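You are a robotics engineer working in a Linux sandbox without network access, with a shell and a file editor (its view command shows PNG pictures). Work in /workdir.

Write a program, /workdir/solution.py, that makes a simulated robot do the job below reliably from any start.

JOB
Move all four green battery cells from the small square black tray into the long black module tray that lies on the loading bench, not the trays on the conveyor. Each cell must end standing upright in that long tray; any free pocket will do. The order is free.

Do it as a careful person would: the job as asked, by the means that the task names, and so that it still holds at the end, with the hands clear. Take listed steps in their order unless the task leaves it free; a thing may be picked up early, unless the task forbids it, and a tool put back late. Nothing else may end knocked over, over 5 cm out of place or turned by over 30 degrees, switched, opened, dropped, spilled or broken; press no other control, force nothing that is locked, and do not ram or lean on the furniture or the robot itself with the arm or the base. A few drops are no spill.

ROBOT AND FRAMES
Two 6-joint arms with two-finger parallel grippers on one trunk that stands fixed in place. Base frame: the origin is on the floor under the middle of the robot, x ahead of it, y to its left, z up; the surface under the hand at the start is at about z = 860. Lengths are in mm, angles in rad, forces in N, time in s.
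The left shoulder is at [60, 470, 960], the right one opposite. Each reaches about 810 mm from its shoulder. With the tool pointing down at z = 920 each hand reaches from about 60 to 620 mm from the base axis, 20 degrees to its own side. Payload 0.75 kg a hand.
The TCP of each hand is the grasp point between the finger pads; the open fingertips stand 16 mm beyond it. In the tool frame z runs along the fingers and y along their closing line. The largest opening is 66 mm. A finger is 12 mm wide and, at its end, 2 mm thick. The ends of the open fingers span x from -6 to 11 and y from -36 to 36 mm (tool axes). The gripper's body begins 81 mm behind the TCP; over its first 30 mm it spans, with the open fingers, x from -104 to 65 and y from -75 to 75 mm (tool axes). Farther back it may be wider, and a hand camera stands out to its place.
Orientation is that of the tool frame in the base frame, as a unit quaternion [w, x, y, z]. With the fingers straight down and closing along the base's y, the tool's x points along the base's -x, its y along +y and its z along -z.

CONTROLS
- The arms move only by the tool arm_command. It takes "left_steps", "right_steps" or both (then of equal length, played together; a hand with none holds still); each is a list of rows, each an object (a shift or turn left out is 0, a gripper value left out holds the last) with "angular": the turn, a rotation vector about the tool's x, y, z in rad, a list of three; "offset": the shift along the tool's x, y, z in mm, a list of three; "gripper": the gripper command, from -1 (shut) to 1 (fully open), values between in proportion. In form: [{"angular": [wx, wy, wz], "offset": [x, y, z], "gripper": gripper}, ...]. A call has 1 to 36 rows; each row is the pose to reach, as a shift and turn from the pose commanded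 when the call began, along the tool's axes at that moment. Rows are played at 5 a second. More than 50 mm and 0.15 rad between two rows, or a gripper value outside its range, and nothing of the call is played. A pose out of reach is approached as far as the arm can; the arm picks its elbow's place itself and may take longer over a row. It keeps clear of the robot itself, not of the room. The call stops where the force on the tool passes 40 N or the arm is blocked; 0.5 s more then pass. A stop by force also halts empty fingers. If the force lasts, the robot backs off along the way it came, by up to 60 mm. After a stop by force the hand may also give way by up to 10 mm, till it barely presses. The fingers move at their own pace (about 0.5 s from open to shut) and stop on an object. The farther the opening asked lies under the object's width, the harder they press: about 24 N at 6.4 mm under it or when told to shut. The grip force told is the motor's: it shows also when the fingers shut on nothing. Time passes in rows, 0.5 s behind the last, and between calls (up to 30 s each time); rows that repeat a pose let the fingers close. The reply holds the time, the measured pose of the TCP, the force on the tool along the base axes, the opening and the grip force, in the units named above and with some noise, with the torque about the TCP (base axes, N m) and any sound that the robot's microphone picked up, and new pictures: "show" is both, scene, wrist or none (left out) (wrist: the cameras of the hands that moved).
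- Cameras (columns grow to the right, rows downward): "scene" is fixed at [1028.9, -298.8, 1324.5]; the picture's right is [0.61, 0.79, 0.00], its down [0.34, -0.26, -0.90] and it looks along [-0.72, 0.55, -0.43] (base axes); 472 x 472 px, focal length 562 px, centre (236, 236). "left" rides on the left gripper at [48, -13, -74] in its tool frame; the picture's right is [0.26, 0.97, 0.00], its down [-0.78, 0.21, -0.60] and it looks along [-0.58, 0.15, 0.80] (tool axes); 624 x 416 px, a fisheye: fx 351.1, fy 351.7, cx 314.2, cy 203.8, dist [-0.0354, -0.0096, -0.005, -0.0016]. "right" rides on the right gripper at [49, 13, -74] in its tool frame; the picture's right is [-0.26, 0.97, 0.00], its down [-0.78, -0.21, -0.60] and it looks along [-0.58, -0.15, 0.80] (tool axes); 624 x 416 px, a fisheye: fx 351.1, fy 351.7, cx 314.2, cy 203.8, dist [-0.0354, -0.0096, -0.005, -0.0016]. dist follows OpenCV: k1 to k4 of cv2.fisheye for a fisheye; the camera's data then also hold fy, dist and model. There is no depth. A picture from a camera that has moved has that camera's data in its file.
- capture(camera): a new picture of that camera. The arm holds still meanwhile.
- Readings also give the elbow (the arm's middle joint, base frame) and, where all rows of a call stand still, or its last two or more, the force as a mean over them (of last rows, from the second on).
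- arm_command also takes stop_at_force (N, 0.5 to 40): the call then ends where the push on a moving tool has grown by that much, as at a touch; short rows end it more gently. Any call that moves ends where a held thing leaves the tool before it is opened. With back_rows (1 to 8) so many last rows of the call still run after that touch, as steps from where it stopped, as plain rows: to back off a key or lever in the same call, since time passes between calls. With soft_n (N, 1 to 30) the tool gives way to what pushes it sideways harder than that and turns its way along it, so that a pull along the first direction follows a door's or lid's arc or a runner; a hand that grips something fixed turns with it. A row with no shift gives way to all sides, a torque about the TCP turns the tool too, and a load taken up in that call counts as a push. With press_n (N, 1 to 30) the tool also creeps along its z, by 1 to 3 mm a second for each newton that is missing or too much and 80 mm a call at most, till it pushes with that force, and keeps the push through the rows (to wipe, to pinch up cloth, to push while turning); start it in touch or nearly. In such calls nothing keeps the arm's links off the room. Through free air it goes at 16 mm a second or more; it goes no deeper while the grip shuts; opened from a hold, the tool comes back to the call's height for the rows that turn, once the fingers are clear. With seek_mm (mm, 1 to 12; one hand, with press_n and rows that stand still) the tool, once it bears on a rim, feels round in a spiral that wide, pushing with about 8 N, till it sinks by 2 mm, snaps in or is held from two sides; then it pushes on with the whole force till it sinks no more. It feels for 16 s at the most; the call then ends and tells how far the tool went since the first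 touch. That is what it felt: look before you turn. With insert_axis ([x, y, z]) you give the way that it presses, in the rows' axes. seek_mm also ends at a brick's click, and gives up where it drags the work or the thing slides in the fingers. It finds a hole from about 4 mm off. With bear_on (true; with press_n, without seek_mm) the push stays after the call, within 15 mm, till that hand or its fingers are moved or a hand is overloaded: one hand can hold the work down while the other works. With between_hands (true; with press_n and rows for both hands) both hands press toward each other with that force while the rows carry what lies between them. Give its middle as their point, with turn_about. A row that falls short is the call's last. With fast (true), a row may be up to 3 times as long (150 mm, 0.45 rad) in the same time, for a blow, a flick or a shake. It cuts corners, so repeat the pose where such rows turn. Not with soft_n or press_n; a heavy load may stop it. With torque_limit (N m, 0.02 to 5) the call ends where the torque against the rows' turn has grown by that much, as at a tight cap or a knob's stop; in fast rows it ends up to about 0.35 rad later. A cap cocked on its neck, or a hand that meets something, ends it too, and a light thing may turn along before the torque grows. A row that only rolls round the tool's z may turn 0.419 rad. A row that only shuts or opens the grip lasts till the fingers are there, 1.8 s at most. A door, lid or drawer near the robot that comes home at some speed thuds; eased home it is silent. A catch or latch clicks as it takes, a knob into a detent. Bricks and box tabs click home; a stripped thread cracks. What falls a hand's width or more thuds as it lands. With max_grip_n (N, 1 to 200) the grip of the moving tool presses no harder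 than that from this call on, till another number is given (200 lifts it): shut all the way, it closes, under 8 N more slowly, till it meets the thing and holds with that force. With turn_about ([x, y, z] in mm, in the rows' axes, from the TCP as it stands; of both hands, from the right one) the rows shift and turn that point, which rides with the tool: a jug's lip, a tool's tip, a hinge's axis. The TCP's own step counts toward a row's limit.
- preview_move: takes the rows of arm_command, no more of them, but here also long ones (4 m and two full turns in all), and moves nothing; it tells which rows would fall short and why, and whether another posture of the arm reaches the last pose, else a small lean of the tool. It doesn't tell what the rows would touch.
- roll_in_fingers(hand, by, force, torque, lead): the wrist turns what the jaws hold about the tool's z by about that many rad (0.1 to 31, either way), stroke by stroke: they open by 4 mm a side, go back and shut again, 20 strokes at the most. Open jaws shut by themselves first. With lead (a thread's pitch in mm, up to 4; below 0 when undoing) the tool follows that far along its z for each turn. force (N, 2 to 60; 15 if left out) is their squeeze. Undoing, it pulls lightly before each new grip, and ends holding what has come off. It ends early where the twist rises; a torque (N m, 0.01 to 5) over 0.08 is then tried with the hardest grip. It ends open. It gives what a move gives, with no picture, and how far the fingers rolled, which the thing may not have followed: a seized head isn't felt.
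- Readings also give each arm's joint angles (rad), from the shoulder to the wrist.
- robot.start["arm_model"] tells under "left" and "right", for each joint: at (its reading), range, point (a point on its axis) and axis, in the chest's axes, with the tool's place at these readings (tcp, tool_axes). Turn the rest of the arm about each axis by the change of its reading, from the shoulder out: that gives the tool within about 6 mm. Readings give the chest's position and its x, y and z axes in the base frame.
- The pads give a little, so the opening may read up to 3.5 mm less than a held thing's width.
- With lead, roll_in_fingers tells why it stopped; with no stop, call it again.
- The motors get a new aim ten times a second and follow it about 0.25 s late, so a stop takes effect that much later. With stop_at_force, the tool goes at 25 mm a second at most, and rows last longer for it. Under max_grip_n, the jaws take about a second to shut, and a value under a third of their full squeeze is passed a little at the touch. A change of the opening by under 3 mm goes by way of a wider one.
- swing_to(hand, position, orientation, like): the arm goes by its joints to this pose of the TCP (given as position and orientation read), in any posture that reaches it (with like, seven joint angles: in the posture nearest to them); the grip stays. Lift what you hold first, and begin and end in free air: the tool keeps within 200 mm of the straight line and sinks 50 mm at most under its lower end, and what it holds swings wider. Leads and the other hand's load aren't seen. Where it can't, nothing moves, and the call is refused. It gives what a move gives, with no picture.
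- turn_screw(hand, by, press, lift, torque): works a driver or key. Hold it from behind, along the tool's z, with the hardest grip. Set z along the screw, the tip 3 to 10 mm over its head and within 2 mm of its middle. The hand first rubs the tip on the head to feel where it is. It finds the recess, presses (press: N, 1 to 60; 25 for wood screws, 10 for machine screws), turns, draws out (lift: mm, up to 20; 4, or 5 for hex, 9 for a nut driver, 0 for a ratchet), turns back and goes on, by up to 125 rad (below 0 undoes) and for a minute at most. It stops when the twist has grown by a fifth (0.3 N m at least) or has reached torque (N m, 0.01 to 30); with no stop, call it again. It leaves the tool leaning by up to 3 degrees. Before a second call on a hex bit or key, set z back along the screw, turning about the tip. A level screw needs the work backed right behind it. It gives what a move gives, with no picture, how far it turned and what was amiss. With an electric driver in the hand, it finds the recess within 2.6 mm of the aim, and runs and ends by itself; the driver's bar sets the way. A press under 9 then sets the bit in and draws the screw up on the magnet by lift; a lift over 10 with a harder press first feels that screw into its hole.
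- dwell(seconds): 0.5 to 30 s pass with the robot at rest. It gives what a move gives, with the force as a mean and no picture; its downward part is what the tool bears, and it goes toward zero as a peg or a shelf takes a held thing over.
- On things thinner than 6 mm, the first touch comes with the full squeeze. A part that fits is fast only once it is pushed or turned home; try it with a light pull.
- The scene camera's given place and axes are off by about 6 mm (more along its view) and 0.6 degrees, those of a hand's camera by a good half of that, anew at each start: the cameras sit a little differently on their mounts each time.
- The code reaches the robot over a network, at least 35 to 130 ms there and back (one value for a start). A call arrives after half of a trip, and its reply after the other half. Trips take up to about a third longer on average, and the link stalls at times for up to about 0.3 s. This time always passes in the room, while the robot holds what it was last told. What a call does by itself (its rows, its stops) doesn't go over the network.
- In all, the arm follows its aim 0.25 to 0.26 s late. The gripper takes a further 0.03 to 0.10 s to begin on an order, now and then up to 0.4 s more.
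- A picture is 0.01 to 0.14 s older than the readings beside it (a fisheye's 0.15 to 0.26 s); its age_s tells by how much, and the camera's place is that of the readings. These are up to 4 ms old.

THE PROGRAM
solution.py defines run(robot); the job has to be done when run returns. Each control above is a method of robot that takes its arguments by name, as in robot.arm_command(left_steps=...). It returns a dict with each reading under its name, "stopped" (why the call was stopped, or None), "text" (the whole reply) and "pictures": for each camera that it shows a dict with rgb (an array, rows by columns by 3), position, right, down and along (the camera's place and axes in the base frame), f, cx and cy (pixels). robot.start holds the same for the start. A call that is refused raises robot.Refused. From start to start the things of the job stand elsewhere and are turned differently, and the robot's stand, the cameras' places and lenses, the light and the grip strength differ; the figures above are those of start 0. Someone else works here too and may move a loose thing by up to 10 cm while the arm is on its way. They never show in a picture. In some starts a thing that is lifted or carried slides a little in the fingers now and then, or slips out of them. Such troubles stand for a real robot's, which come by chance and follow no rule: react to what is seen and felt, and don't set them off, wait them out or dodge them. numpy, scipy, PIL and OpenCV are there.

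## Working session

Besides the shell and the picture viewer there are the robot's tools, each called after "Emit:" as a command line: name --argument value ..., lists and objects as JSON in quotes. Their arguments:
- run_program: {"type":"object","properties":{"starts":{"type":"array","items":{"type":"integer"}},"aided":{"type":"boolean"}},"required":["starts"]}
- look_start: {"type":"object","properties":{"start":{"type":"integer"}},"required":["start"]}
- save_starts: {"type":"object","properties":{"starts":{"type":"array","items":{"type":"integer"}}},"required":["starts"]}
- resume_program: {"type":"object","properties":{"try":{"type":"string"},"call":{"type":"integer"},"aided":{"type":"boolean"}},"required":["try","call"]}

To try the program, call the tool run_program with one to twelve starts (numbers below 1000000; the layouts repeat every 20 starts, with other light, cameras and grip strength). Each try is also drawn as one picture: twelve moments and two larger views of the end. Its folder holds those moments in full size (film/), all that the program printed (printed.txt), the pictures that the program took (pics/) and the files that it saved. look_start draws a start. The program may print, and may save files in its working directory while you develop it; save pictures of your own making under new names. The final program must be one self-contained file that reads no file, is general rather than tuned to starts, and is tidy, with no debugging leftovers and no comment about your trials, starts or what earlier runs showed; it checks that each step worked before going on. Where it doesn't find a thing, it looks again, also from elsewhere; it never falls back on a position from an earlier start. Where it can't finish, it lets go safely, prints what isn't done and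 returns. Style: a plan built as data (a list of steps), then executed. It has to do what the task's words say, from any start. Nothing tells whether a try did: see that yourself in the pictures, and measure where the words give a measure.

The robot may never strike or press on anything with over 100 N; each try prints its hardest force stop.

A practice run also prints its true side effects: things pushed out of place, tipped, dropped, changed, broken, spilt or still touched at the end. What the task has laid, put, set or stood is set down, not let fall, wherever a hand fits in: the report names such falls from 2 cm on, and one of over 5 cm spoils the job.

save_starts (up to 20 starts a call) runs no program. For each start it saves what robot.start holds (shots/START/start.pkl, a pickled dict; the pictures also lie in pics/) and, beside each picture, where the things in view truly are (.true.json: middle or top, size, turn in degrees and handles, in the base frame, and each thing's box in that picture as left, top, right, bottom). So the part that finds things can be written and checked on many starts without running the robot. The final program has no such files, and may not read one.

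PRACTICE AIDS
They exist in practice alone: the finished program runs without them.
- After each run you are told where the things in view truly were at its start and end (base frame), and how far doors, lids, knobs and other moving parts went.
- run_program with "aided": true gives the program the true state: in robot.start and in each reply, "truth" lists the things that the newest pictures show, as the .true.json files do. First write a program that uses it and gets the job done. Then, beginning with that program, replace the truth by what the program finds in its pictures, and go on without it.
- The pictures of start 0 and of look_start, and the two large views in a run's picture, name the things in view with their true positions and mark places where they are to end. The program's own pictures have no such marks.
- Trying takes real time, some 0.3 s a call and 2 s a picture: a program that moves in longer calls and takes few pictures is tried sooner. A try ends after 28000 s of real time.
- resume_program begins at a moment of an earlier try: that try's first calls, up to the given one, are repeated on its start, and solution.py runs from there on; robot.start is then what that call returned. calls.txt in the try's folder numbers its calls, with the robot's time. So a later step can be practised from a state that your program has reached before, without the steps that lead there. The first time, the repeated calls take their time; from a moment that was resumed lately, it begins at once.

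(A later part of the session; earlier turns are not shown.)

Emit:
run_program --starts '[9,3,12,14]'

```text
start 9: the program ran to its end; ended at 1047 s after 663 calls; force stops 0; side effects: near cell was dropped, not set down; green battery cell was let fall 5 cm into its place; picture: runs/016_start9/film.png
truly, at the start (base frame, mm): green battery cell middle [417.0, -70.0, 898.0], turned 180.0 degrees; module tray top [611.0, -67.0, 866.0], turned 180.0 degrees; green battery cell middle [293.0, -70.0, 898.0], turned 180.0 degrees; green battery cell middle [406.0, -193.0, 898.0], turned -180.0 degrees; green battery cell middle [282.0, -193.0, 898.0], turned 180.0 degrees; spare tray middle [360.0, -131.0, 870.0], turned 180.0 degrees; module tray middle [611.0, -67.0, 870.0], turned 180.0 degrees
truly, at the end (base frame, mm): green battery cell middle [541.0, -128.0, 898.0], turned 162.0 degrees; module tray top [609.0, -67.0, 866.0], turned 179.0 degrees; green battery cell middle [591.0, -154.0, 898.0], turned 150.0 degrees; green battery cell middle [590.0, -252.0, 898.0], turned 37.0 degrees; green battery cell middle [550.0, -202.0, 898.0], turned 151.0 degrees; spare tray middle [358.0, -135.0, 870.0], turned -180.0 degrees; charger start button middle [705.0, -466.0, 904.0], slid to -0.0 (shut 0.0, open 4.0)
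truly, parts that move: charger start button slides from 0 (shut) to 4 (open) mm: -0 at the start, -0 to -0 on the way, -0 at the end; kitchen scale tare button slides from 0 (shut) to 2 (open) mm: -0 at the start, -0 to -0 on the way, -0 at the end; scan button slides from 0 (shut) to 4 (open) mm: -0 at the start, -0 to -0 on the way, -0 at the end; charger mode switch turns from -60 (shut) to 60 (open) degrees: 0 at the start, 0 to 0 on the way, 0 at the end; charger lid turns from 0 (shut) to 100 (open) degrees: 100 at the start, 100 to 100 on the way, 100 at the end; charger right contact pin slides from 0 (shut) to 4 (open) mm: -0 at the start, -0 to -0 on the way, -0 at the end; charger left contact pin slides from 0 (shut) to 4 (open) mm: -0 at the start, -0 to -0 on the way, -0 at the end
Trouble: test drop
Trouble: the fingers do not settle round the cell
Trouble: the fingers do not settle round the cell
Trouble: the fingers do not settle round the cell
Trouble: the fingers do not settle round the cell
Trouble: the fingers do not settle round the cell
Trouble: the fingers do not settle round the cell
Trouble: the fingers do not settle round the cell
Trouble: the fingers do not settle round the cell
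Trouble: the fingers do not settle round the cell
Trouble: the fingers do not settle round the cell
Trouble: the fingers do not settle round the cell
Trouble: the fingers do not settle round the cell
Trouble: the fingers do not settle round the cell
Trouble: the fingers do not settle round the cell
All 4 cells stand in the long tray.

start 3: the program ran to its end; ended at 326 s after 215 calls; force stops 0; side effects: none; picture: runs/016_start3/film.png
truly, at the start (base frame, mm): green battery cell middle [367.0, -33.0, 898.0], turned 180.0 degrees; module tray top [515.0, -94.0, 866.0], turned -180.0 degrees; green battery cell middle [243.0, -33.0, 898.0], turned 180.0 degrees; green battery cell middle [356.0, -155.0, 898.0], turned -180.0 degrees; green battery cell middle [233.0, -156.0, 898.0], turned 180.0 degrees; spare tray middle [310.0, -94.0, 870.0], turned 180.0 degrees; module tray middle [515.0, -94.0, 870.0], turned -180.0 degrees; kitchen scale tare button middle [709.0, 55.0, 879.0], slid to -0.0 (shut 0.0, open 2.0)
truly, at the end (base frame, mm): green battery cell middle [478.0, -131.0, 898.0], turned 164.0 degrees; module tray top [515.0, -94.0, 866.0], turned -180.0 degrees; green battery cell middle [531.0, -255.0, 898.0], turned 136.0 degrees; green battery cell middle [468.0, -206.0, 898.0], turned 167.0 degrees; green battery cell middle [479.0, -279.0, 898.0], turned 153.0 degrees; charger start button middle [655.0, -416.0, 904.0], slid to -0.0 (shut 0.0, open 4.0); spare tray middle [307.0, -102.0, 870.0], turned 180.0 degrees; charger mode switch middle [712.0, -429.0, 912.0], turned to 0.0 degrees (shut -60.0, open 60.0)
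truly, parts that move: kitchen scale tare button slides from 0 (shut) to 2 (open) mm: -0 at the start, -0 to -0 on the way, -0 at the end; charger start button slides from 0 (shut) to 4 (open) mm: -0 at the start, -0 to -0 on the way, -0 at the end; charger mode switch turns from -60 (shut) to 60 (open) degrees: 0 at the start, 0 to 0 on the way, 0 at the end; charger lid turns from 0 (shut) to 100 (open) degrees: 100 at the start, 100 to 100 on the way, 100 at the end; scan button slides from 0 (shut) to 4 (open) mm: -0 at the start, -0 to -0 on the way, -0 at the end; charger right contact pin slides from 0 (shut) to 4 (open) mm: -0 at the start, -0 to -0 on the way, -0 at the end; charger left contact pin slides from 0 (shut) to 4 (open) mm: -0 at the start, -0 to -0 on the way, -0 at the end
Trouble: test drop
All 4 cells stand in the long tray.

start 12: the program ran to its end; ended at 528 s after 305 calls; force stops 0; side effects: none; picture: runs/016_start12/film.png
truly, at the start (base frame, mm): green battery cell middle [399.0, 71.0, 898.0], turned 180.0 degrees; module tray top [547.0, 10.0, 866.0], turned 180.0 degrees; green battery cell middle [275.0, 71.0, 898.0], turned 180.0 degrees; green battery cell middle [388.0, -52.0, 898.0], turned -180.0 degrees; green battery cell middle [265.0, -52.0, 898.0], turned 180.0 degrees; spare tray middle [342.0, 10.0, 870.0], turned 180.0 degrees; module tray middle [547.0, 10.0, 870.0], turned 180.0 degrees; charger start button middle [655.0, -366.0, 904.0], slid to -0.0 (shut 0.0, open 4.0); kitchen scale tare button middle [709.0, 105.0, 879.0], slid to -0.0 (shut 0.0, open 2.0); marker pen middle [730.0, -200.0, 869.0], turned -96.0 degrees
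truly, at the end (base frame, mm): green battery cell middle [501.0, 195.0, 898.0], turned -155.0 degrees; module tray top [547.0, 10.0, 866.0], turned 180.0 degrees; green battery cell middle [510.0, 121.0, 898.0], turned -156.0 degrees; green battery cell middle [511.0, -175.0, 898.0], turned 168.0 degrees; green battery cell middle [479.0, -102.0, 898.0], turned -149.0 degrees
truly, parts that move: charger start button slides from 0 (shut) to 4 (open) mm: -0 at the start, -0 to -0 on the way, -0 at the end; kitchen scale tare button slides from 0 (shut) to 2 (open) mm: -0 at the start, -0 to -0 on the way, -0 at the end; charger mode switch turns from -60 (shut) to 60 (open) degrees: 0 at the start, 0 to 0 on the way, 0 at the end; charger lid turns from 0 (shut) to 100 (open) degrees: 100 at the start, 100 to 100 on the way, 100 at the end; scan button slides from 0 (shut) to 4 (open) mm: -0 at the start, -0 to -0 on the way, -0 at the end; charger left contact pin slides from 0 (shut) to 4 (open) mm: -0 at the start, -0 to -0 on the way, -0 at the end; charger right contact pin slides from 0 (shut) to 4 (open) mm: -0 at the start, -0 to -0 on the way, -0 at the end
Trouble: test drop
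All 4 cells stand in the long tray.

start 14: the program ran to its end; ended at 553 s after 327 calls; force stops 0; side effects: none; picture: runs/016_start14/film.png
truly, at the start (base frame, mm): green battery cell middle [367.0, 95.0, 898.0], turned 180.0 degrees; module tray top [515.0, 34.0, 866.0], turned 180.0 degrees; green battery cell middle [243.0, 95.0, 898.0], turned 180.0 degrees; green battery cell middle [356.0, -28.0, 898.0], turned -180.0 degrees; green battery cell middle [233.0, -28.0, 898.0], turned 180.0 degrees; spare tray middle [310.0, 34.0, 870.0], turned 180.0 degrees; module tray middle [515.0, 34.0, 870.0], turned 180.0 degrees; charger start button middle [655.0, -266.0, 904.0], slid to -0.0 (shut 0.0, open 4.0); marker pen middle [730.0, -100.0, 869.0], turned -96.0 degrees; charger mode switch middle [712.0, -279.0, 912.0], turned to 0.0 degrees (shut -60.0, open 60.0); kitchen scale tare button middle [709.0, 205.0, 879.0], slid to -0.0 (shut 0.0, open 2.0)
truly, at the end (base frame, mm): green battery cell middle [478.0, 145.0, 898.0], turned -166.0 degrees; module tray top [515.0, 34.0, 866.0], turned 180.0 degrees; green battery cell middle [469.0, 219.0, 898.0], turned -150.0 degrees; green battery cell middle [479.0, -151.0, 898.0], turned 161.0 degrees; green battery cell middle [469.0, -77.0, 898.0], turned -38.0 degrees; sponge middle [400.0, -870.0, 976.0]
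truly, parts that move: charger start button slides from 0 (shut) to 4 (open) mm: -0 at the start, -0 to -0 on the way, -0 at the end; charger mode switch turns from -60 (shut) to 60 (open) degrees: 0 at the start, 0 to 0 on the way, 0 at the end; kitchen scale tare button slides from 0 (shut) to 2 (open) mm: -0 at the start, -0 to -0 on the way, -0 at the end; charger right contact pin slides from 0 (shut) to 4 (open) mm: -0 at the start, -0 to -0 on the way, -0 at the end; scan button slides from 0 (shut) to 4 (open) mm: -0 at the start, -0 to -0 on the way, -0 at the end; charger left contact pin slides from 0 (shut) to 4 (open) mm: -0 at the start, -0 to -0 on the way, -0 at the end; charger lid turns from 0 (shut) to 100 (open) degrees: 100 at the start, 100 to 100 on the way, 100 at the end; top drawer cabinet drawer slides from 0 (shut) to 375 (open) mm: 0 at the start, 0 to 0 on the way, 0 at the end
Trouble: test drop
All 4 cells stand in the long tray.
```

```bash
cd /workdir/dev; grep -v nudge /workdir/runs/016_start9/trace.txt | cut -c1-230 | grep -B22 -m2 "TROUBLE the"; echo; grep -h -E "touch #|LET_GO|held .*-[45][0-9]\.[0-9] " /workdir/runs/016_start1[24]/trace.txt | cut -c1-260
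```

```text
GRASP
   shift [0. 0. 0.]
LYING_GRIP
  move #173 r t 276.5 [ 514.8 -250.9 1000. ] err [1.3 1.2 6.7] rot [ 0.2 -0.5  0.2] lean 20 F [18.4, 8.9, 2.5]
  move #174 r t 277.5 [ 514.8 -250.9  977.4] err [0.2 0.6 6.9] rot [ 0.5 -1.  -0.2] lean 20 F [0.9, 1.4, 6.3]
  look #175 r 56 {'long': [623.0, -78.0]} rise -4.6 [ 5.7  1.6 -0.6]
    cells [ 553.3 -208.3  898.5] 1.00/0.76; [ 585.5 -257.5  890.7] -0.00/0.80; [ 549.8 -134.2  898.5] 1.00/0.82; [ 599.9 -162.7  898.5] 1.00/0.61;
   is_top False
  move #177 r t 282.0 [ 514.9 -250.4 1000. ] err [-1.4 -1.3 -6. ] rot [-0.4  0.8 -0.3] lean 21 F [2.0, -0.1, -8.5]
  move #178 r t 283.7 [ 588.7 -256.6 1000. ] err [-1.4  2.8  5.7] rot [ 0.1 -0.4  0.4] lean 8 F [-26.6, -9.5, -7.9]
  move #179 r t 285.1 [ 588.7 -256.6  950.9] err [ 2.9 -2.4 -0.6] rot [ 0.1  0.1 -0.2] lean 0 F [-27.3, -9.6, -5.6]
  look #180 r 43 {'long': [612.0, -71.0]} rise -5.1 [ 5.4  1.4 -0.6]
    cells [ 592.4 -251.8  890.2] -0.07/0.86; [ 594.7 -157.3  898.5] 1.00/0.85;
  move #181 r t 288.7 [ 595.6 -250.7  923.2] err [-0.4  1.1  0.2] rot [ 0.2 -0.3 -0.3] lean 0 F [3.9, 0.3, 5.9]
  look #182 r 32 {'long': [613.0, -70.0]} rise -5.2 [ 5.4  1.5 -0.6]
    cells [ 592.2 -251.3  889.6] -0.05/0.85; [ 595.  -156.9  898.5] 1.00/0.84; [ 553.7 -204.3  898.5] 1.00/0.78;
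  touch #183 [ 595.4 -250.2  892.7] err [-0.5  0.9 29.8] rot [-0.1 -0.2 -0.3] F [-22.3, -8.5, -6.4] stopped in row 1 (right hand): the force on the tool changed by as much as was asked; the commanded pose now lies on the row's lin
  look #184 r 31 {'long': [613.0, -70.0]} rise -5.4 [ 5.4  1.4 -0.6]
    cells [ 592.2 -251.4  889.6] -0.06/0.85; [ 594.8 -157.2  898.5] 1.00/0.83;
  touch #185 [ 595.3 -250.3  892.7] err [-0.6  1.2 24.5] rot [-0.2  0.  -0.4] F [-14.6, -4.6, -6.3] stopped in row 2 (right hand): the force on the tool changed by as much as was asked; the commanded pose now lies on the row's lin
  look #186 r 29 {'long': [614.0, -70.0]} rise -4.8 [ 5.5  1.3 -0.6]
    cells [ 592.2 -251.3  889.3] -0.05/0.83; [ 595.6 -156.5  898.5] 1.00/0.73; [ 553.7 -204.4  898.5] 1.00/0.80;
!! TROUBLE the fingers do not settle round the cell
--
GRASP
   shift [0. 0. 0.]
LYING_GRIP
  move #198 r t 314.7 [ 514.6 -251.  1000. ] err [ 1.3  0.8 -3.6] rot [-0.3  0.7  0.3] lean 20 F [18.4, 9.3, 2.6]
  move #199 r t 315.8 [ 514.6 -251.   978. ] err [-1.2 -0.3  1.9] rot [ 0.1 -0.3 -0.3] lean 20 F [18.4, 8.3, 2.1]
  look #200 r 54 {'long': [622.0, -78.0]} rise -4.7 [ 5.7  1.6 -0.7]
    cells [ 553.3 -208.4  898.5] 1.00/0.80; [ 585.3 -257.6  890.8] -0.00/0.80; [ 549.5 -134.4  898.5] 1.00/0.85; [ 599.9 -162.8  898.5] 1.00/0.56;
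   is_top False
  move #202 r t 319.8 [ 513.  -251.3 1000. ] err [-1.1  0.1  0.8] rot [-0.2  0.1  0.2] lean 20 F [1.1, 1.1, -8.2]
  move #203 r t 321.4 [ 588.5 -256.6 1000. ] err [-1.6  2.4  6.1] rot [ 0.3 -0.7  0.4] lean 8 F [-25.5, -8.7, -8.8]
  move #204 r t 322.9 [ 588.5 -256.6  951.1] err [ 2.2 -1.4 -0.7] rot [-0.3 -0.  -0.2] lean 0 F [-28.6, -9.9, -6.7]
  look #205 r 42 {'long': [611.0, -71.0]} rise -5.2 [ 5.4  1.3 -0.7]
    cells [ 592.2 -252.   890.1] -0.06/0.86; [ 594.3 -157.6  898.5] 1.00/0.86; [ 553.4 -205.4  898.5] 1.00/0.77;
  move #206 r t 325.7 [ 595.4 -250.9  923.2] err [ 0.4 -1.9  0.5] rot [ 0.1 -0.2 -0.5] lean 0 F [4.8, 1.8, 5.7]
  look #207 r 31 {'long': [613.0, -70.0]} rise -4.8 [ 5.5  1.4 -0.7]
    cells [ 592.4 -251.2  889.4] -0.05/0.85; [ 594.9 -156.9  898.5] 1.00/0.77;
  touch #208 [ 595.6 -250.1  892.5] err [-0.1 -2.7 32.1] rot [ 0.  -0.1 -0.3] F [-23.5, -7.3, -6.0] stopped in row 1 (right hand): the force on the tool changed by as much as was asked; the commanded pose now lies on the row's lin
  look #209 r 32 {'long': [612.0, -70.0]} rise -5.5 [ 5.4  1.6 -0.7]
    cells [ 592.6 -251.5  889.5] -0.06/0.86; [ 594.9 -157.   898.5] 1.00/0.81;
  touch #210 [ 595.7 -250.4  892.6] err [ 1.3 -1.6 41. ] rot [ 0.4 -0.8 -0.2] F [-24.9, -9.7, -5.9] stopped in row 3 (right hand): the force on the tool changed by as much as was asked; the commanded pose now lies on the row's lin
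  look #211 r 32 {'long': [612.0, -70.0]} rise -4.9 [ 5.4  1.5 -0.7]
    cells [ 592.5 -251.6  889.6] -0.06/0.83; [ 594.8 -157.2  898.5] 1.00/0.83;
!! TROUBLE the fingers do not settle round the cell

  touch #184 [ 322.5 -175.9  877.7] err [1.  1.4 1.2] rot [ 0.2 -0.  -0.2] F [5.2, 7.3, 2.4] stopped in row 15 (right hand): the force on the tool changed by as much as was asked; the commanded pose now lies on the row's line, as far along as the tool got
  look #190 r 31 {'square': [346.0, 20.0]} rise 0.5 [ 0.4  1.7 -0.3] held [ 3.2 -0.2  1. ] [-57.3   0.2] 0.89
  look #192 r 8 {} rise 0.5 [ 0.4  1.7 -0.3] held [ 3.1 -0.2  1.3] [-57.3   0. ] 0.91
  look #194 r 1 {} rise 0.5 [ 0.4  1.7 -0.3] held [ 3.2 -0.4  2.9] [-57.3  -0.4] 0.89
  look #197 r 0 {} rise 0.5 [ 0.4  1.7 -0.3] held [ 2.8 -0.6  2.8] [-57.3  -0.4] 0.88
LET_GO
  touch #199 [ 333.4 -507.5  854.9] err [ 0.3  0.1 23.2] rot [ 0.3 -0.2  0.3] F [-0.3, -1.5, -1.3] stopped in row 22 (right hand): the force on the tool changed by as much as was asked; the commanded pose now lies on the row's line, as far along as the tool go
  touch #200 [ 333.7 -507.4  854.8] err [-0.6  0.3 23.4] rot [0.2 0.2 0. ] F [-0.1, 1.1, -1.0] stopped in row 3 (right hand): the force on the tool changed by as much as was asked; the commanded pose now lies on the row's line, as far along as the tool got
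  touch #228 [ 331.  -511.6  868.9] err [1.1 0.2 4.9] rot [-0.2  0.2 -0.3] F [0.5, -2.0, 0.4] stopped in row 15 (right hand): the force on the tool changed by as much as was asked; the commanded pose now lies on the row's line, as far along as the tool got
  look #234 r 0 {} rise 0.2 [ 0.5  1.6 -0.3] held [-1.1 -0.7  4.8] [-48.3   0.5] 0.91
  look #237 r 0 {} rise 0.2 [ 0.5  1.6 -0.3] held [-0.5 -0.8  5.6] [-47.9   0.5] 0.91
LET_GO
  touch #239 [ 331.4 -492.2  887.4] err [ 1.9 -1.4 11. ] rot [-0.4 -0.4  0.3] F [5.2, 2.8, 1.7] stopped in row 25 (right hand): the force on the tool changed by as much as was asked; the commanded pose now lies on the row's line, as far along as the tool got
  touch #240 [ 333.3 -493.6  887.4] err [ 0.  -0.1 11.1] rot [-0.2 -0.   0.3] F [0.6, 0.8, 2.3] stopped in row 3 (right hand): the force on the tool changed by as much as was asked; the commanded pose now lies on the row's line, as far along as the tool got
  touch #181 [295.5 -84.5 876.5] err [0.5 1.7 8.7] rot [-0.1  0.2 -0.1] F [2.6, 1.8, -0.3] stopped in row 14 (right hand): the force on the tool changed by as much as was asked; the commanded pose now lies on the row's line, as far along as the tool got
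  touch #183 [295.4 -84.5 876.8] err [0.6 0.4 6.3] rot [-0.6  0.2  0.2] F [-2.1, -4.2, -1.6] stopped in row 4 (right hand): the force on the tool changed by as much as was asked; the commanded pose now lies on the row's line, as far along as the tool got
  look #188 r 40 {'square': [310.0, 35.0]} rise 3.1 [-2.6 -0.7  0.1] held [2.1 0.4 6.4] [-57.3  -0.1] 0.83
  look #191 r 3 {} rise 3.1 [-2.6 -0.7  0.1] held [ 1.4 -0.4  8.4] [-57.3  -0. ] 0.86
  look #193 r 0 {} rise 3.1 [-2.6 -0.7  0.1] held [1.5 0.  8.3] [-57.3  -0. ] 0.85
  look #195 r 0 {} rise 3.1 [-2.6 -0.7  0.1] held [ 1.2 -0.1  8.6] [-57.3  -0.1] 0.86
  look #197 r 0 {} rise 3.1 [-2.6 -0.7  0.1] held [1.1 0.  8.3] [-57.3  -0. ] 0.83
  look #199 r 4 {} rise 3.1 [-2.6 -0.7  0.1] held [ 1.4 -0.4  8.6] [-57.3  -0. ] 0.85
  look #201 r 7 {} rise 3.1 [-2.6 -0.7  0.1] held [ 1.3 -0.1  8.5] [-57.3   0. ] 0.88
  look #204 r 0 {} rise 3.1 [-2.6 -0.7  0.1] held [1.2 0.1 8.5] [-57.3   0.1] 0.82
LET_GO
  touch #206 [ 340.4 -416.   860.2] err [-0.1  0.1 26. ] rot [ 0.  -0.4  0.1] F [-0.4, -1.8, -1.5] stopped in row 21 (right hand): the force on the tool changed by as much as was asked; the commanded pose now lies on the row's line, as far along as the tool go
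  touch #207 [ 340.3 -415.9  860.3] err [-0.4  0.  25.8] rot [-0.4  0.1 -0.2] F [3.5, 0.2, 3.6] stopped in row 3 (right hand): the force on the tool changed by as much as was asked; the commanded pose now lies on the row's line, as far along as the tool got
  touch #233 [ 337.5 -419.1  870.2] err [1.5 1.4 4. ] rot [ 0.7 -0.   0.3] F [0.8, -1.8, 0.1] stopped in row 15 (right hand): the force on the tool changed by as much as was asked; the commanded pose now lies on the row's line, as far along as the tool got
  look #239 r 0 {} rise 1.8 [-2.3 -0.2  0.1] held [-0.6  0.   4.7] [-47.8  -0.7] 0.89
  look #242 r 0 {} rise 1.8 [-2.3 -0.2  0.1] held [-0.2 -0.2  5. ] [-48.1  -0.6] 0.82
LET_GO
  touch #244 [ 335.2 -402.8  889.3] err [ 1.  -0.1 18. ] rot [-0.5 -0.2  0.7] F [1.0, 0.5, -1.5] stopped in row 21 (right hand): the force on the tool changed by as much as was asked; the commanded pose now lies on the row's line, as far along as the tool got
  touch #245 [ 336.2 -402.9  889.3] err [-0.6 -0.5 18.1] rot [-0.3  0.4  0.3] F [-0.2, -3.5, -0.8] stopped in row 3 (right hand): the force on the tool changed by as much as was asked; the commanded pose now lies on the row's line, as far along as the tool got
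```

```bash
cd /workdir/dev; ls; cat build.sh; wc -l p*.py; cat p1_base.py p4_arm.py
```

```text
__pycache__
a.pkl
arm0.py
b.pkl
build.sh
c.pkl
dbg.py
ed.py
final.py
geo.py
ja.py
kin.py
lat0.py
p1_base.py
p2_trays.py
p3_cells.py
p4_arm.py
p5_job.py
rep0.txt
rep1.txt
replay.py
rp2.py
rv.py
sl.py
st.py
t1.py
t10.py
t11.py
t12.py
t13.py
t14.py
t15.py
t16.py
t17.py
t18.py
t19.py
t2.py
t20.py
t21.py
t22.py
t23.py
t24.py
t25.py
t26.py
t3.py
t4.py
t5.py
t6.py
t7.py
t8.py
t9.py
tr.sh
tv.py
vis.py
x_drop.py
x_fric.py
#!/bin/bash
cd /workdir/dev
cat p1_base.py p2_trays.py p3_cells.py p4_arm.py p5_job.py > final.py
if [ "$1" = final ]; then cp final.py ../solution.py; else cat final.py dbg.py $2 > ../solution.py; fi
python3 -m py_compile ../solution.py
  198 p1_base.py
  184 p2_trays.py
  253 p3_cells.py
  269 p4_arm.py
  456 p5_job.py
 1360 total
"""Moves four battery cells from the square tray into pockets of the long tray.

The arms are soft and their readings are some degrees off, so all fine work goes by the hand cameras:
the lattice of pockets in each picture gives the camera's true tilt and height, and a cylinder fitted
to a cell's outline gives the cell's pose, in a pocket, lying loose or between the fingers.
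A survey yields a plan, a list of steps; a step that fails its check leads to a new survey and plan.

Lengths are in mm, angles in rad.
"""
import copy
from contextlib import suppress
from dataclasses import dataclass
from functools import cached_property

import cv2
import numpy as np
from scipy import ndimage
from scipy.spatial import cKDTree
from scipy.spatial.transform import Rotation

# The parts.
BENCH_Z = 860.0
FLOOR_Z = BENCH_Z + 6.0               # of a pocket
TRAY_TOP_Z = BENCH_Z + 20.0
THROAT_Z = TRAY_TOP_Z - 2.8           # where a pocket's chamfer ends and its dark bore begins
HIDDEN_Z = THROAT_Z - 1.2             # a cell in a pocket is seen down to here
POCKET_R = 9.3
ROW_PITCH, COLUMN_PITCH = 20.6, 24.7  # neighbouring columns are staggered by half a row
ROWS, COLUMNS = 8, {"square": 6, "long": 20}
TRAY_SIZE = {"square": (192.0, 188.0), "long": (192.0, 534.0)}
CELL_COUNT, CELL_R, CELL_LENGTH = 4, 9.0, 65.0

# The gripper, in tool axes. A finger's y counts outward from its pad.
FULL_OPENING = 66.0
TIP_CORNER = np.array([7.0, 0.0, 16.0])
PAD_MIDDLE = np.array([2.0, 0.0, 6.0])
FINGER_HULL = np.array([(7, 0, 16), (-4, 0, 16), (7, 3, 16), (-4, 3, 16), (13, 4, -45), (-25, 5, -45), (16, 22, -30),
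                        (22, 32, -42), (22, 45, -65), (-25, 45, -65), (15, 7, -65), (-25, 7, -65)], float)

# The work.
TRAVEL_Z = 1000.0                     # the hand, and a cell hanging from it, pass over standing cells
LOOKOUT_Z = 1060.0
GRIP_DEPTH = 30.0                     # from a cell's top down to the pads' middle
NARROW_OPENING = 38.0                 # to let go among other cells, or to come round a lying one
AIM_SHORT = 0.6                       # of a pocket's axis, since the arm gives way forward under load
CELL_SPACING = 57.0                   # leaves room for the fingers between placed cells
LEANS = np.radians([0, 8, 16, 24, 32, 40])
LEAN_BACK, LEAN_MOST = np.radians([-33, 66])  # beyond these the gripper's body would meet the bench
ROUNDS = 20

UP = np.array([0.0, 0.0, 1.0])
FLAT = np.array([1.0, 1.0, 0.0])


class Trouble(Exception):
    """A step did not pass its check."""


# ---------------------------------------------------------------- geometry

def length(v):
    return np.linalg.norm(v, axis=-1)


def apart(a, b):
    """Horizontal distance."""
    return length(np.asarray(a)[..., :2] - np.asarray(b)[..., :2])


def unit(v):
    return v / np.maximum(length(v)[..., None], 1e-9)


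def at_height(point, z):
    return point * FLAT + z * UP


def turn(rotvec):
    return Rotation.from_rotvec(rotvec).as_matrix()


def rotvec_of(matrix):
    return Rotation.from_matrix(matrix).as_rotvec()


def heading(angle):
    return np.stack([np.cos(angle), np.sin(angle), np.zeros_like(angle)], -1)


def bearing(v):
    return np.arctan2(v[1], v[0])


def tool_axes(yaw, lean):
    """The tool facing along yaw, its camera behind it, its fingers leaning forward from straight down."""
    return turn(yaw * UP) @ turn([0, -lean, 0]) @ np.diag([-1.0, 1.0, -1.0])


def grid(*axes):
    """All combinations of the values, a row each."""
    return np.stack(np.meshgrid(*axes, indexing="ij"), -1).reshape(-1, len(axes))


def thinned(places, spacing):
    """The places without those that lie within spacing of an earlier one."""
    kept = []
    for place in places:
        if all(apart(place, other) > spacing for other in kept):
            kept.append(place)
    return kept


def robust_fit(misses, x, slack, tolerances):
    """Least squares over misses(x) that slights those beyond each tolerance in turn. slack: how far x may plausibly be from 0."""
    x, firmness = np.array(x, float), np.diag(0.5 / np.asarray(slack, float)) ** 2
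    for tolerance in tolerances:
        now = misses(x)
        slopes = np.array([misses(x + nudge) - now for nudge in 1e-4 * np.eye(len(x))]) / 1e-4
        step = np.zeros_like(x)
        for _ in range(5):
            weighted = slopes / (1 + ((now + step @ slopes) / tolerance) ** 2)
            step = -np.linalg.solve(weighted @ slopes.T + firmness, weighted @ now + firmness @ x)
        x += step
    return x


# ---------------------------------------------------------------- cameras

class Camera:
    """A picture with its lens and its pose (p, R)."""

    def __init__(self, picture):
        self.p = np.array(picture["position"], float)
        self.R = Rotation.from_matrix(np.column_stack([picture[k] for k in ("right", "down", "along")])).as_matrix()
        self.f = np.array([picture["f"], picture.get("fy", picture["f"])])
        self.c = np.array([picture["cx"], picture["cy"]])
        self.k = np.array(picture["dist"]) if picture.get("model") == "fisheye" else None
        rgb = picture["rgb"].astype(np.float32)
        self.size = np.array(rgb.shape[1::-1])
        self.grey = rgb.mean(2)
        self.shade = np.log(self.grey + 10)
        self.lime = rgb[..., 1] - rgb[..., 2]
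        red, green, blue = np.moveaxis(cv2.GaussianBlur(rgb, (0, 0), 0.7), 2, 0)
        self.green = (green - blue > 0.33 * green + 8) & (green - red > 0.2 * (green - blue)) & (red > 0.4 * green)
        pale = (green - np.maximum(red, blue) > 0.08 * green + 6) & (green > 90)  # a cell that mirrors the light bench
        self.greenish = self.green | pale
        self.hidden = np.zeros(self.green.shape, np.uint8)

    def at(self, p, R):
        moved = copy.copy(self)
        moved.p, moved.R = p, R
        return moved

    def _stretch(self, angle):
        return np.polyval([*self.k[::-1], 1.0], np.minimum(angle, 1.25) ** 2)

    def project(self, points):
        local = (np.asarray(points) - self.p) @ self.R
        if self.k is None:
            return local[..., :2] / np.maximum(local[..., 2:], 1e-3) * self.f + self.c
        radius = np.hypot(local[..., 0], local[..., 1]) + 1e-9
        angle = np.arctan2(radius, local[..., 2])
        return local[..., :2] * (angle * self._stretch(angle) / radius)[..., None] * self.f + self.c

    def rays(self, pixels):
        xy = (np.asarray(pixels, float) - self.c) / self.f
        if self.k is None:
            return unit(np.concatenate([xy, np.ones_like(xy[..., :1])], -1)) @ self.R.T
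        radius = angle = length(xy)[..., None] + 1e-9
        for _ in range(8):
            angle = radius / self._stretch(angle)
        return np.concatenate([xy * np.sin(angle) / radius, np.cos(angle)], -1) @ self.R.T

    def on_level(self, pixels, z):
        rays = self.rays(pixels)
        return self.p + rays * ((z - self.p[2]) / np.minimum(rays[..., 2:], -0.05))

    def sample(self, image, pixels):
        return ndimage.map_coordinates(image, [pixels[..., 1], pixels[..., 0]], output=float, order=1, mode="nearest")

    def pick(self, mask, pixels):
        index = np.clip(np.rint(pixels), 0, self.size - 1).astype(int)
        return mask[index[..., 1], index[..., 0]] > 0

    def inside(self, pixels):
        return ((pixels >= 1) & (pixels <= self.size - 2)).all(-1)

    def clear(self, pixels):
        return self.inside(pixels) & ~self.pick(self.hidden, pixels)

    def cover(self, mask, points, margin):
        """Marks in mask where the convex body with these corners appears."""
        edges = points[:, None, None] + (points[None, :, None] - points[:, None, None]) * np.linspace(0, 1, 5)[:, None]
        hull = cv2.convexHull(np.rint(self.project(edges.reshape(-1, 3))).astype(np.int32))
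        cv2.fillConvexPoly(mask, hull, 1)
        cv2.polylines(mask, [hull], True, 1, 2 * margin + 1)


# ---------------------------------------------------------------- the arms

class Arm:
    """One arm, moved by poses (p, R) of its tool as its camera corrects them."""
    JOINTS = [0, 1, 3, 4, 5, 6]  # of the seven that are read, those that move
    NIMBLE = [0, 2, 4]           # of these: waist, elbow and wrist pitch
    PLAY = np.array([2.2, 15.0, 4.5, 3.0, 4.0, 3.0]) / 1000  # by how much friction makes each joint trail its command

    def __init__(self, robot, side):
        self.robot, self.side, self.reply = robot, side, robot.start
        model, chest = robot.start["arm_model"][side], np.array(robot.start["chest position"])
        self.home = np.array(model["at"])[self.JOINTS]
        self.limits = np.array(model["range"])[self.JOINTS].T
        self.points = np.array(model["point"])[self.JOINTS] + chest
        self.axes = unit(np.array(model["axis"])[self.JOINTS])
        self.home_p = np.array(model["tcp"]) + chest
        self.home_R = Rotation.from_matrix(np.transpose(model["tool_axes"])).as_matrix()
        self.shoulder = self.points[1]
        self.outward = np.sign(self.shoulder[1])
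        self.lead = np.zeros(6)                    # of the commands over the joints
        self.droop, self.rise = np.eye(3), 0.0     # the wrist's true turn and the tool's true height against the readings
        self.corrected_at = None                   # where the tool was when these were last found
        self.finger_offset = np.zeros(3)
        self.fingers_measured = False
        self.held = None                           # the cell in the fingers, in tool axes

    def read(self, name):
        return self.reply[f"{self.side}_{name}"]

    @property
    def angles(self):
        return np.array(self.read("joint angles"))[self.JOINTS]

    @property
    def read_pose(self):
        return np.array(self.read("position")), Rotation.from_quat(np.roll(self.read("orientation"), -1)).as_matrix()

    @property
    def pose(self):
        p, R = self.read_pose
        return p + self.rise * UP, R @ self.sag(self.angles)

    @property
    def pad(self):
        return PAD_MIDDLE + self.finger_offset

    @property
    def gripping(self):
        return abs(self.read("grip_width") - 2 * CELL_R) < 4 and self.read("grasp_force") > 3

    def roll(self, angles):
        return turn(self.axes[5] @ self.home_R * angles[5])

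    def sag(self, angles):
        """The droop in the axes of the tool, which rolls on the wrist."""
        roll = self.roll(angles)
        return roll.T @ self.droop @ roll

    def facing(self, point):
        return bearing(point - self.shoulder)

    @property
    def held_lean(self):
        """How far the tool leans when the held cell is upright."""
        return np.arctan2(-self.held.axis[0], -self.held.axis[2])

    @property
    def crosswise(self):
        return not -0.35 < self.held_lean < LEANS[-1] + 0.05

    def side_spots(self, z):
        """Places before the arm's own shoulder, away from the middle of the bench."""
        steps = (260, 0), (260, 90), (260, -90), (350, 90), (350, -40), (300, 170), (220, -160)
        return [at_height(self.shoulder + [ahead, aside * self.outward, 0], z) for ahead, aside in steps]

    def forward(self, angles):
        """The tool's pose and the Jacobian at these joint angles, without the corrections."""
        R, shift, axes, points = np.eye(3), np.zeros(3), [], []
        for axis, point, step in zip(self.axes, self.points, turn(self.axes * (angles - self.home)[:, None])):
            axes.append(R @ axis)
            points.append(R @ point + shift)
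            shift, R = shift + R @ (point - step @ point), R @ step
        p = R @ self.home_p + shift
        return p, R @ self.home_R, np.vstack([np.cross(axes, p - np.array(points)).T, np.transpose(axes)])

    def true_axes(self, angles):
        return self.forward(angles)[1] @ self.sag(angles)

    def solve(self, p, R, angles):
        """Joint angles near the given ones that put the tool at p with the true axes R, or None."""
        weights = np.repeat([1.0, 200.0], 3)
        for _ in range(40):
            here, axes, jacobian = self.forward(angles)
            miss = np.append(p - here, rotvec_of(R @ (axes @ self.sag(angles)).T)) * weights
            if length(miss) < 0.03:
                return angles
            jacobian = jacobian * weights[:, None]
            step = np.linalg.solve(jacobian.T @ jacobian + 30 * np.eye(6), jacobian.T @ miss)
            angles = np.clip(angles + step / max(1, np.abs(step).max() / 0.3), *self.limits)
        return None

    def posture(self, p, R, elbow_spare=0.4):
        """Joint angles for this corrected pose, well within the joints' ranges and with the wrist bent, or None."""
        low, high = self.limits[0] + [0.1, 0.1, elbow_spare, 0.1, 0.1, 0.1], self.limits[1] - 0.1
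        for roll in (self.home[5], 2.0, -2.0):
            angles = self.solve(p - self.rise * UP, R, np.append(self.home[:5], roll))
            if angles is not None and (low < angles).all() and (angles < high).all() and angles[4] > 0.25:
                return angles
        return None

    def reaches(self, p, R):
        """Whether the tool can be at this pose and straight above it at travelling height."""
        return all(self.posture(point, R) is not None for point in (at_height(p, max(p[2], TRAVEL_Z)), p))

    def place_of(self, point):
        p, R = self.pose
        return p + R @ point

    def command(self, rows, **options):
        self.reply = self.robot.arm_command(**{f"{self.side}_steps": rows}, **options)
        if self.reply["stopped"]:
            self.lead = np.zeros(6)
            raise Trouble(f"the {self.side} arm was stopped: {self.reply['stopped']}")

    def follow(self, path, **options):
        """Plays a list of (joint angles, the commands' lead over them)."""
        base = self.angles + self.lead
        for chunk in (path[i:i + 36] for i in range(0, len(path), 36)):
            before, (base_p, base_R, _) = self.angles, self.forward(base)
            aims = [self.forward(angles + lead) for angles, lead in chunk]
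            self.command([{"offset": ((p - base_p) @ base_R).tolist(), "angular": rotvec_of(base_R.T @ R).tolist()}
                          for p, R, _ in aims], **options)
            base, lead = sum(chunk[-1]), chunk[-1][1]
            driven = (self.angles - before) * np.sign(lead) > 0.01
            self.lead = np.where(driven, lead, np.clip(base - self.angles, -self.PLAY, self.PLAY))

    def move(self, p, R, pace=25.0, **options):
        """Moves the tool in a straight line, pace mm a row, each joint's command running ahead by its play."""
        here, axes = self.pose
        first, lead = self.angles, self.lead
        start, shift = self.forward(first)[0], p - here
        goal = self.posture(p, R) if length(rotvec_of(R @ axes.T)) > 0.5 else first
        goal = None if goal is None else self.solve(start + shift, self.true_axes(first) @ axes.T @ R, goal)
        if goal is None:
            raise Trouble(f"the {self.side} arm cannot reach {p.round()}")
        swing = goal - first
        turns = [self.forward(first + part * swing)[1] for part in np.linspace(0, 1, 5)]
        twist = 4 * max(length(rotvec_of(a.T @ b)) for a, b in zip(turns, turns[1:]))
        count = int(max(length(shift) / pace, twist / 0.08)) + 1
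        angles, path = first, []
        for part in np.arange(1, count + 1) / count:
            last, angles = angles, self.solve(start + part * shift, self.true_axes(first + part * swing), angles)
            if angles is None:
                raise Trouble(f"the {self.side} arm has no straight way to {p.round()}")
            lead = np.clip(lead + (angles - last) * self.PLAY / 0.001, -self.PLAY, self.PLAY)
            path.append((angles, lead))
        self.follow(path, **options)

    def touch_down(self, p, R):
        """Creeps toward the pose till it is there or touches something."""
        with suppress(Trouble):
            self.move(p, R, pace=2, stop_at_force=8)

    def nudge(self, point, shift):
        """Shifts a point of the tool by a little, with the three joints that stick least."""
        jacobian = self.forward(self.angles)[2]
        rates = jacobian[:3] + np.cross(jacobian[3:].T, self.pose[1] @ point).T
        step = np.zeros(6)
        step[self.NIMBLE] = np.linalg.solve(rates[:, self.NIMBLE], shift)
        way = np.sign(step) * (np.abs(step) * length(rates.T) > 0.35)
        lead = np.where(way == 0, self.lead, way * np.maximum(way * self.lead, 0.5 * self.PLAY))
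        self.follow([(self.angles + part * step, lead) for part in (0.5, 1, 1, 1)])

    def feel_down(self, point, aim, free_z):
        """Lowers a point of the tool in small steps, steering it at each, till it is at aim or bears on something.

        Down to free_z the way should be free; that stretch shows how much of the force read is the joints' friction."""
        step, friction, unspent = 2.2, 4.0, 0.0
        for _ in range(45):
            before = self.place_of(point)
            if before[2] < aim[2] + 0.5:
                return
            self.nudge(point, 0.8 * (aim - before) * FLAT - step * UP)
            z, push = self.place_of(point)[2], self.read("wrist_force")[2]
            if z <= free_z:
                unspent = max(0.0, unspent + step + 1.5 * (z - before[2]))
            elif z < before[2] - 1:
                friction = np.clip(push, friction, 12.0)
            if unspent > 5.5 or push > friction + 4:
                return

    def above(self, p, R):
        """The pose over this one at travelling height, leaning as much farther forward as the reach asks."""
        hanging = 0.0 if self.held is None else -(R @ self.held.foot)[2] - CELL_LENGTH + GRIP_DEPTH - PAD_MIDDLE[2]
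        top = at_height(p, max(p[2], TRAVEL_Z + max(hanging, 0.0)))
        leaned = (turn(lean * np.cross(heading(self.facing(p)), UP)) @ R for lean in LEANS)
        return top, next((axes for axes in leaned if self.posture(top, axes, 0.25) is not None), R)

    def rise_clear(self):
        top, R = self.above(*self.pose)
        if self.pose[0][2] < top[2] - 12:
            self.move(top, R, pace=15)

    def travel(self, p, R):
        """Goes up, across at travelling height and down."""
        self.rise_clear()
        top, axes = self.above(p, R)
        self.move(top, axes)
        if p[2] < top[2] or not np.allclose(axes, R):
            self.move(p, R, pace=15)

    def set_opening(self, opening):
        self.command([{"gripper": min(2 * opening / FULL_OPENING - 1, 1.0)}] * 4)

    def camera(self, fresh=True):
        """The hand's picture, posed by the corrected readings and with the fingers masked."""
        if fresh:
            self.command([{"offset": [0, 0, 0]}], show="wrist")
        cam = Camera(self.reply["pictures"][self.side])
        (read_p, read_R), (p, R) = self.read_pose, self.pose
        cam = cam.at(p + R @ read_R.T @ (cam.p - read_p), R @ read_R.T @ cam.R)
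        for side in (-1, 1):
            finger = (FINGER_HULL + [0, self.read("grip_width") / 2, 0]) * [1, side, 1] + self.finger_offset
            cam.cover(cam.hidden, p + finger @ R.T, 2 if self.fingers_measured else 8)
        return cam

    def level(self, assumed):
        """Levels the hand's camera on the pockets in view, and takes the correction over for the tool."""
        p, R = self.pose
        doubt = 1.0 if self.corrected_at is None else min(0.05 + length(p - self.corrected_at) / 600, 1.0)
        cam, pockets, patches = level_camera(assumed, p, doubt)
        if patches:
            tilt = cam.R @ assumed.R.T
            self.rise += (cam.p - p - tilt @ (assumed.p - p))[2]
            wrist = R @ self.roll(self.angles).T
            self.droop = turn(rotvec_of(self.droop @ wrist.T @ tilt @ wrist))
            self.corrected_at = p if self.corrected_at is not None or len(pockets) > 40 else None
        return cam, pockets, patches


@dataclass
class View:
    """What one picture of a hand's camera shows."""
    cam: Camera
    pockets: np.ndarray
    trays: dict
    held: Cell = None

    @cached_property
    def cells(self):
        return find_cells(self.cam, self.trays, self.held)

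    def seated(self, cell):
        """Whether the cell stands in a pocket of the long tray."""
        tray = self.trays.get("long")
        return (tray is not None and cell.upright and abs(cell.foot[2] - FLOOR_Z) < 3
                and apart(tray.nearest(cell.foot), cell.foot) < 4)

    def evenness(self, points):
        """For each point of the bench: 1 where only its even colour shows, -1 where something else does, 0 out of view."""
        cam, load = self.cam, np.zeros_like(self.cam.hidden)
        if self.held is not None:
            cam.cover(load, self.held.hull(), 8)
        pixels = cam.project(points)
        seen = cam.inside(pixels) & ~cam.pick(cv2.dilate(cam.hidden, np.ones((15, 15))) + load, pixels)
        relief = cv2.morphologyEx(cv2.GaussianBlur(cam.shade, (0, 0), 1.5), cv2.MORPH_GRADIENT, np.ones((7, 7)))
        return seen * np.where(cam.sample(relief, pixels) < 0.15, 1, -1)
```

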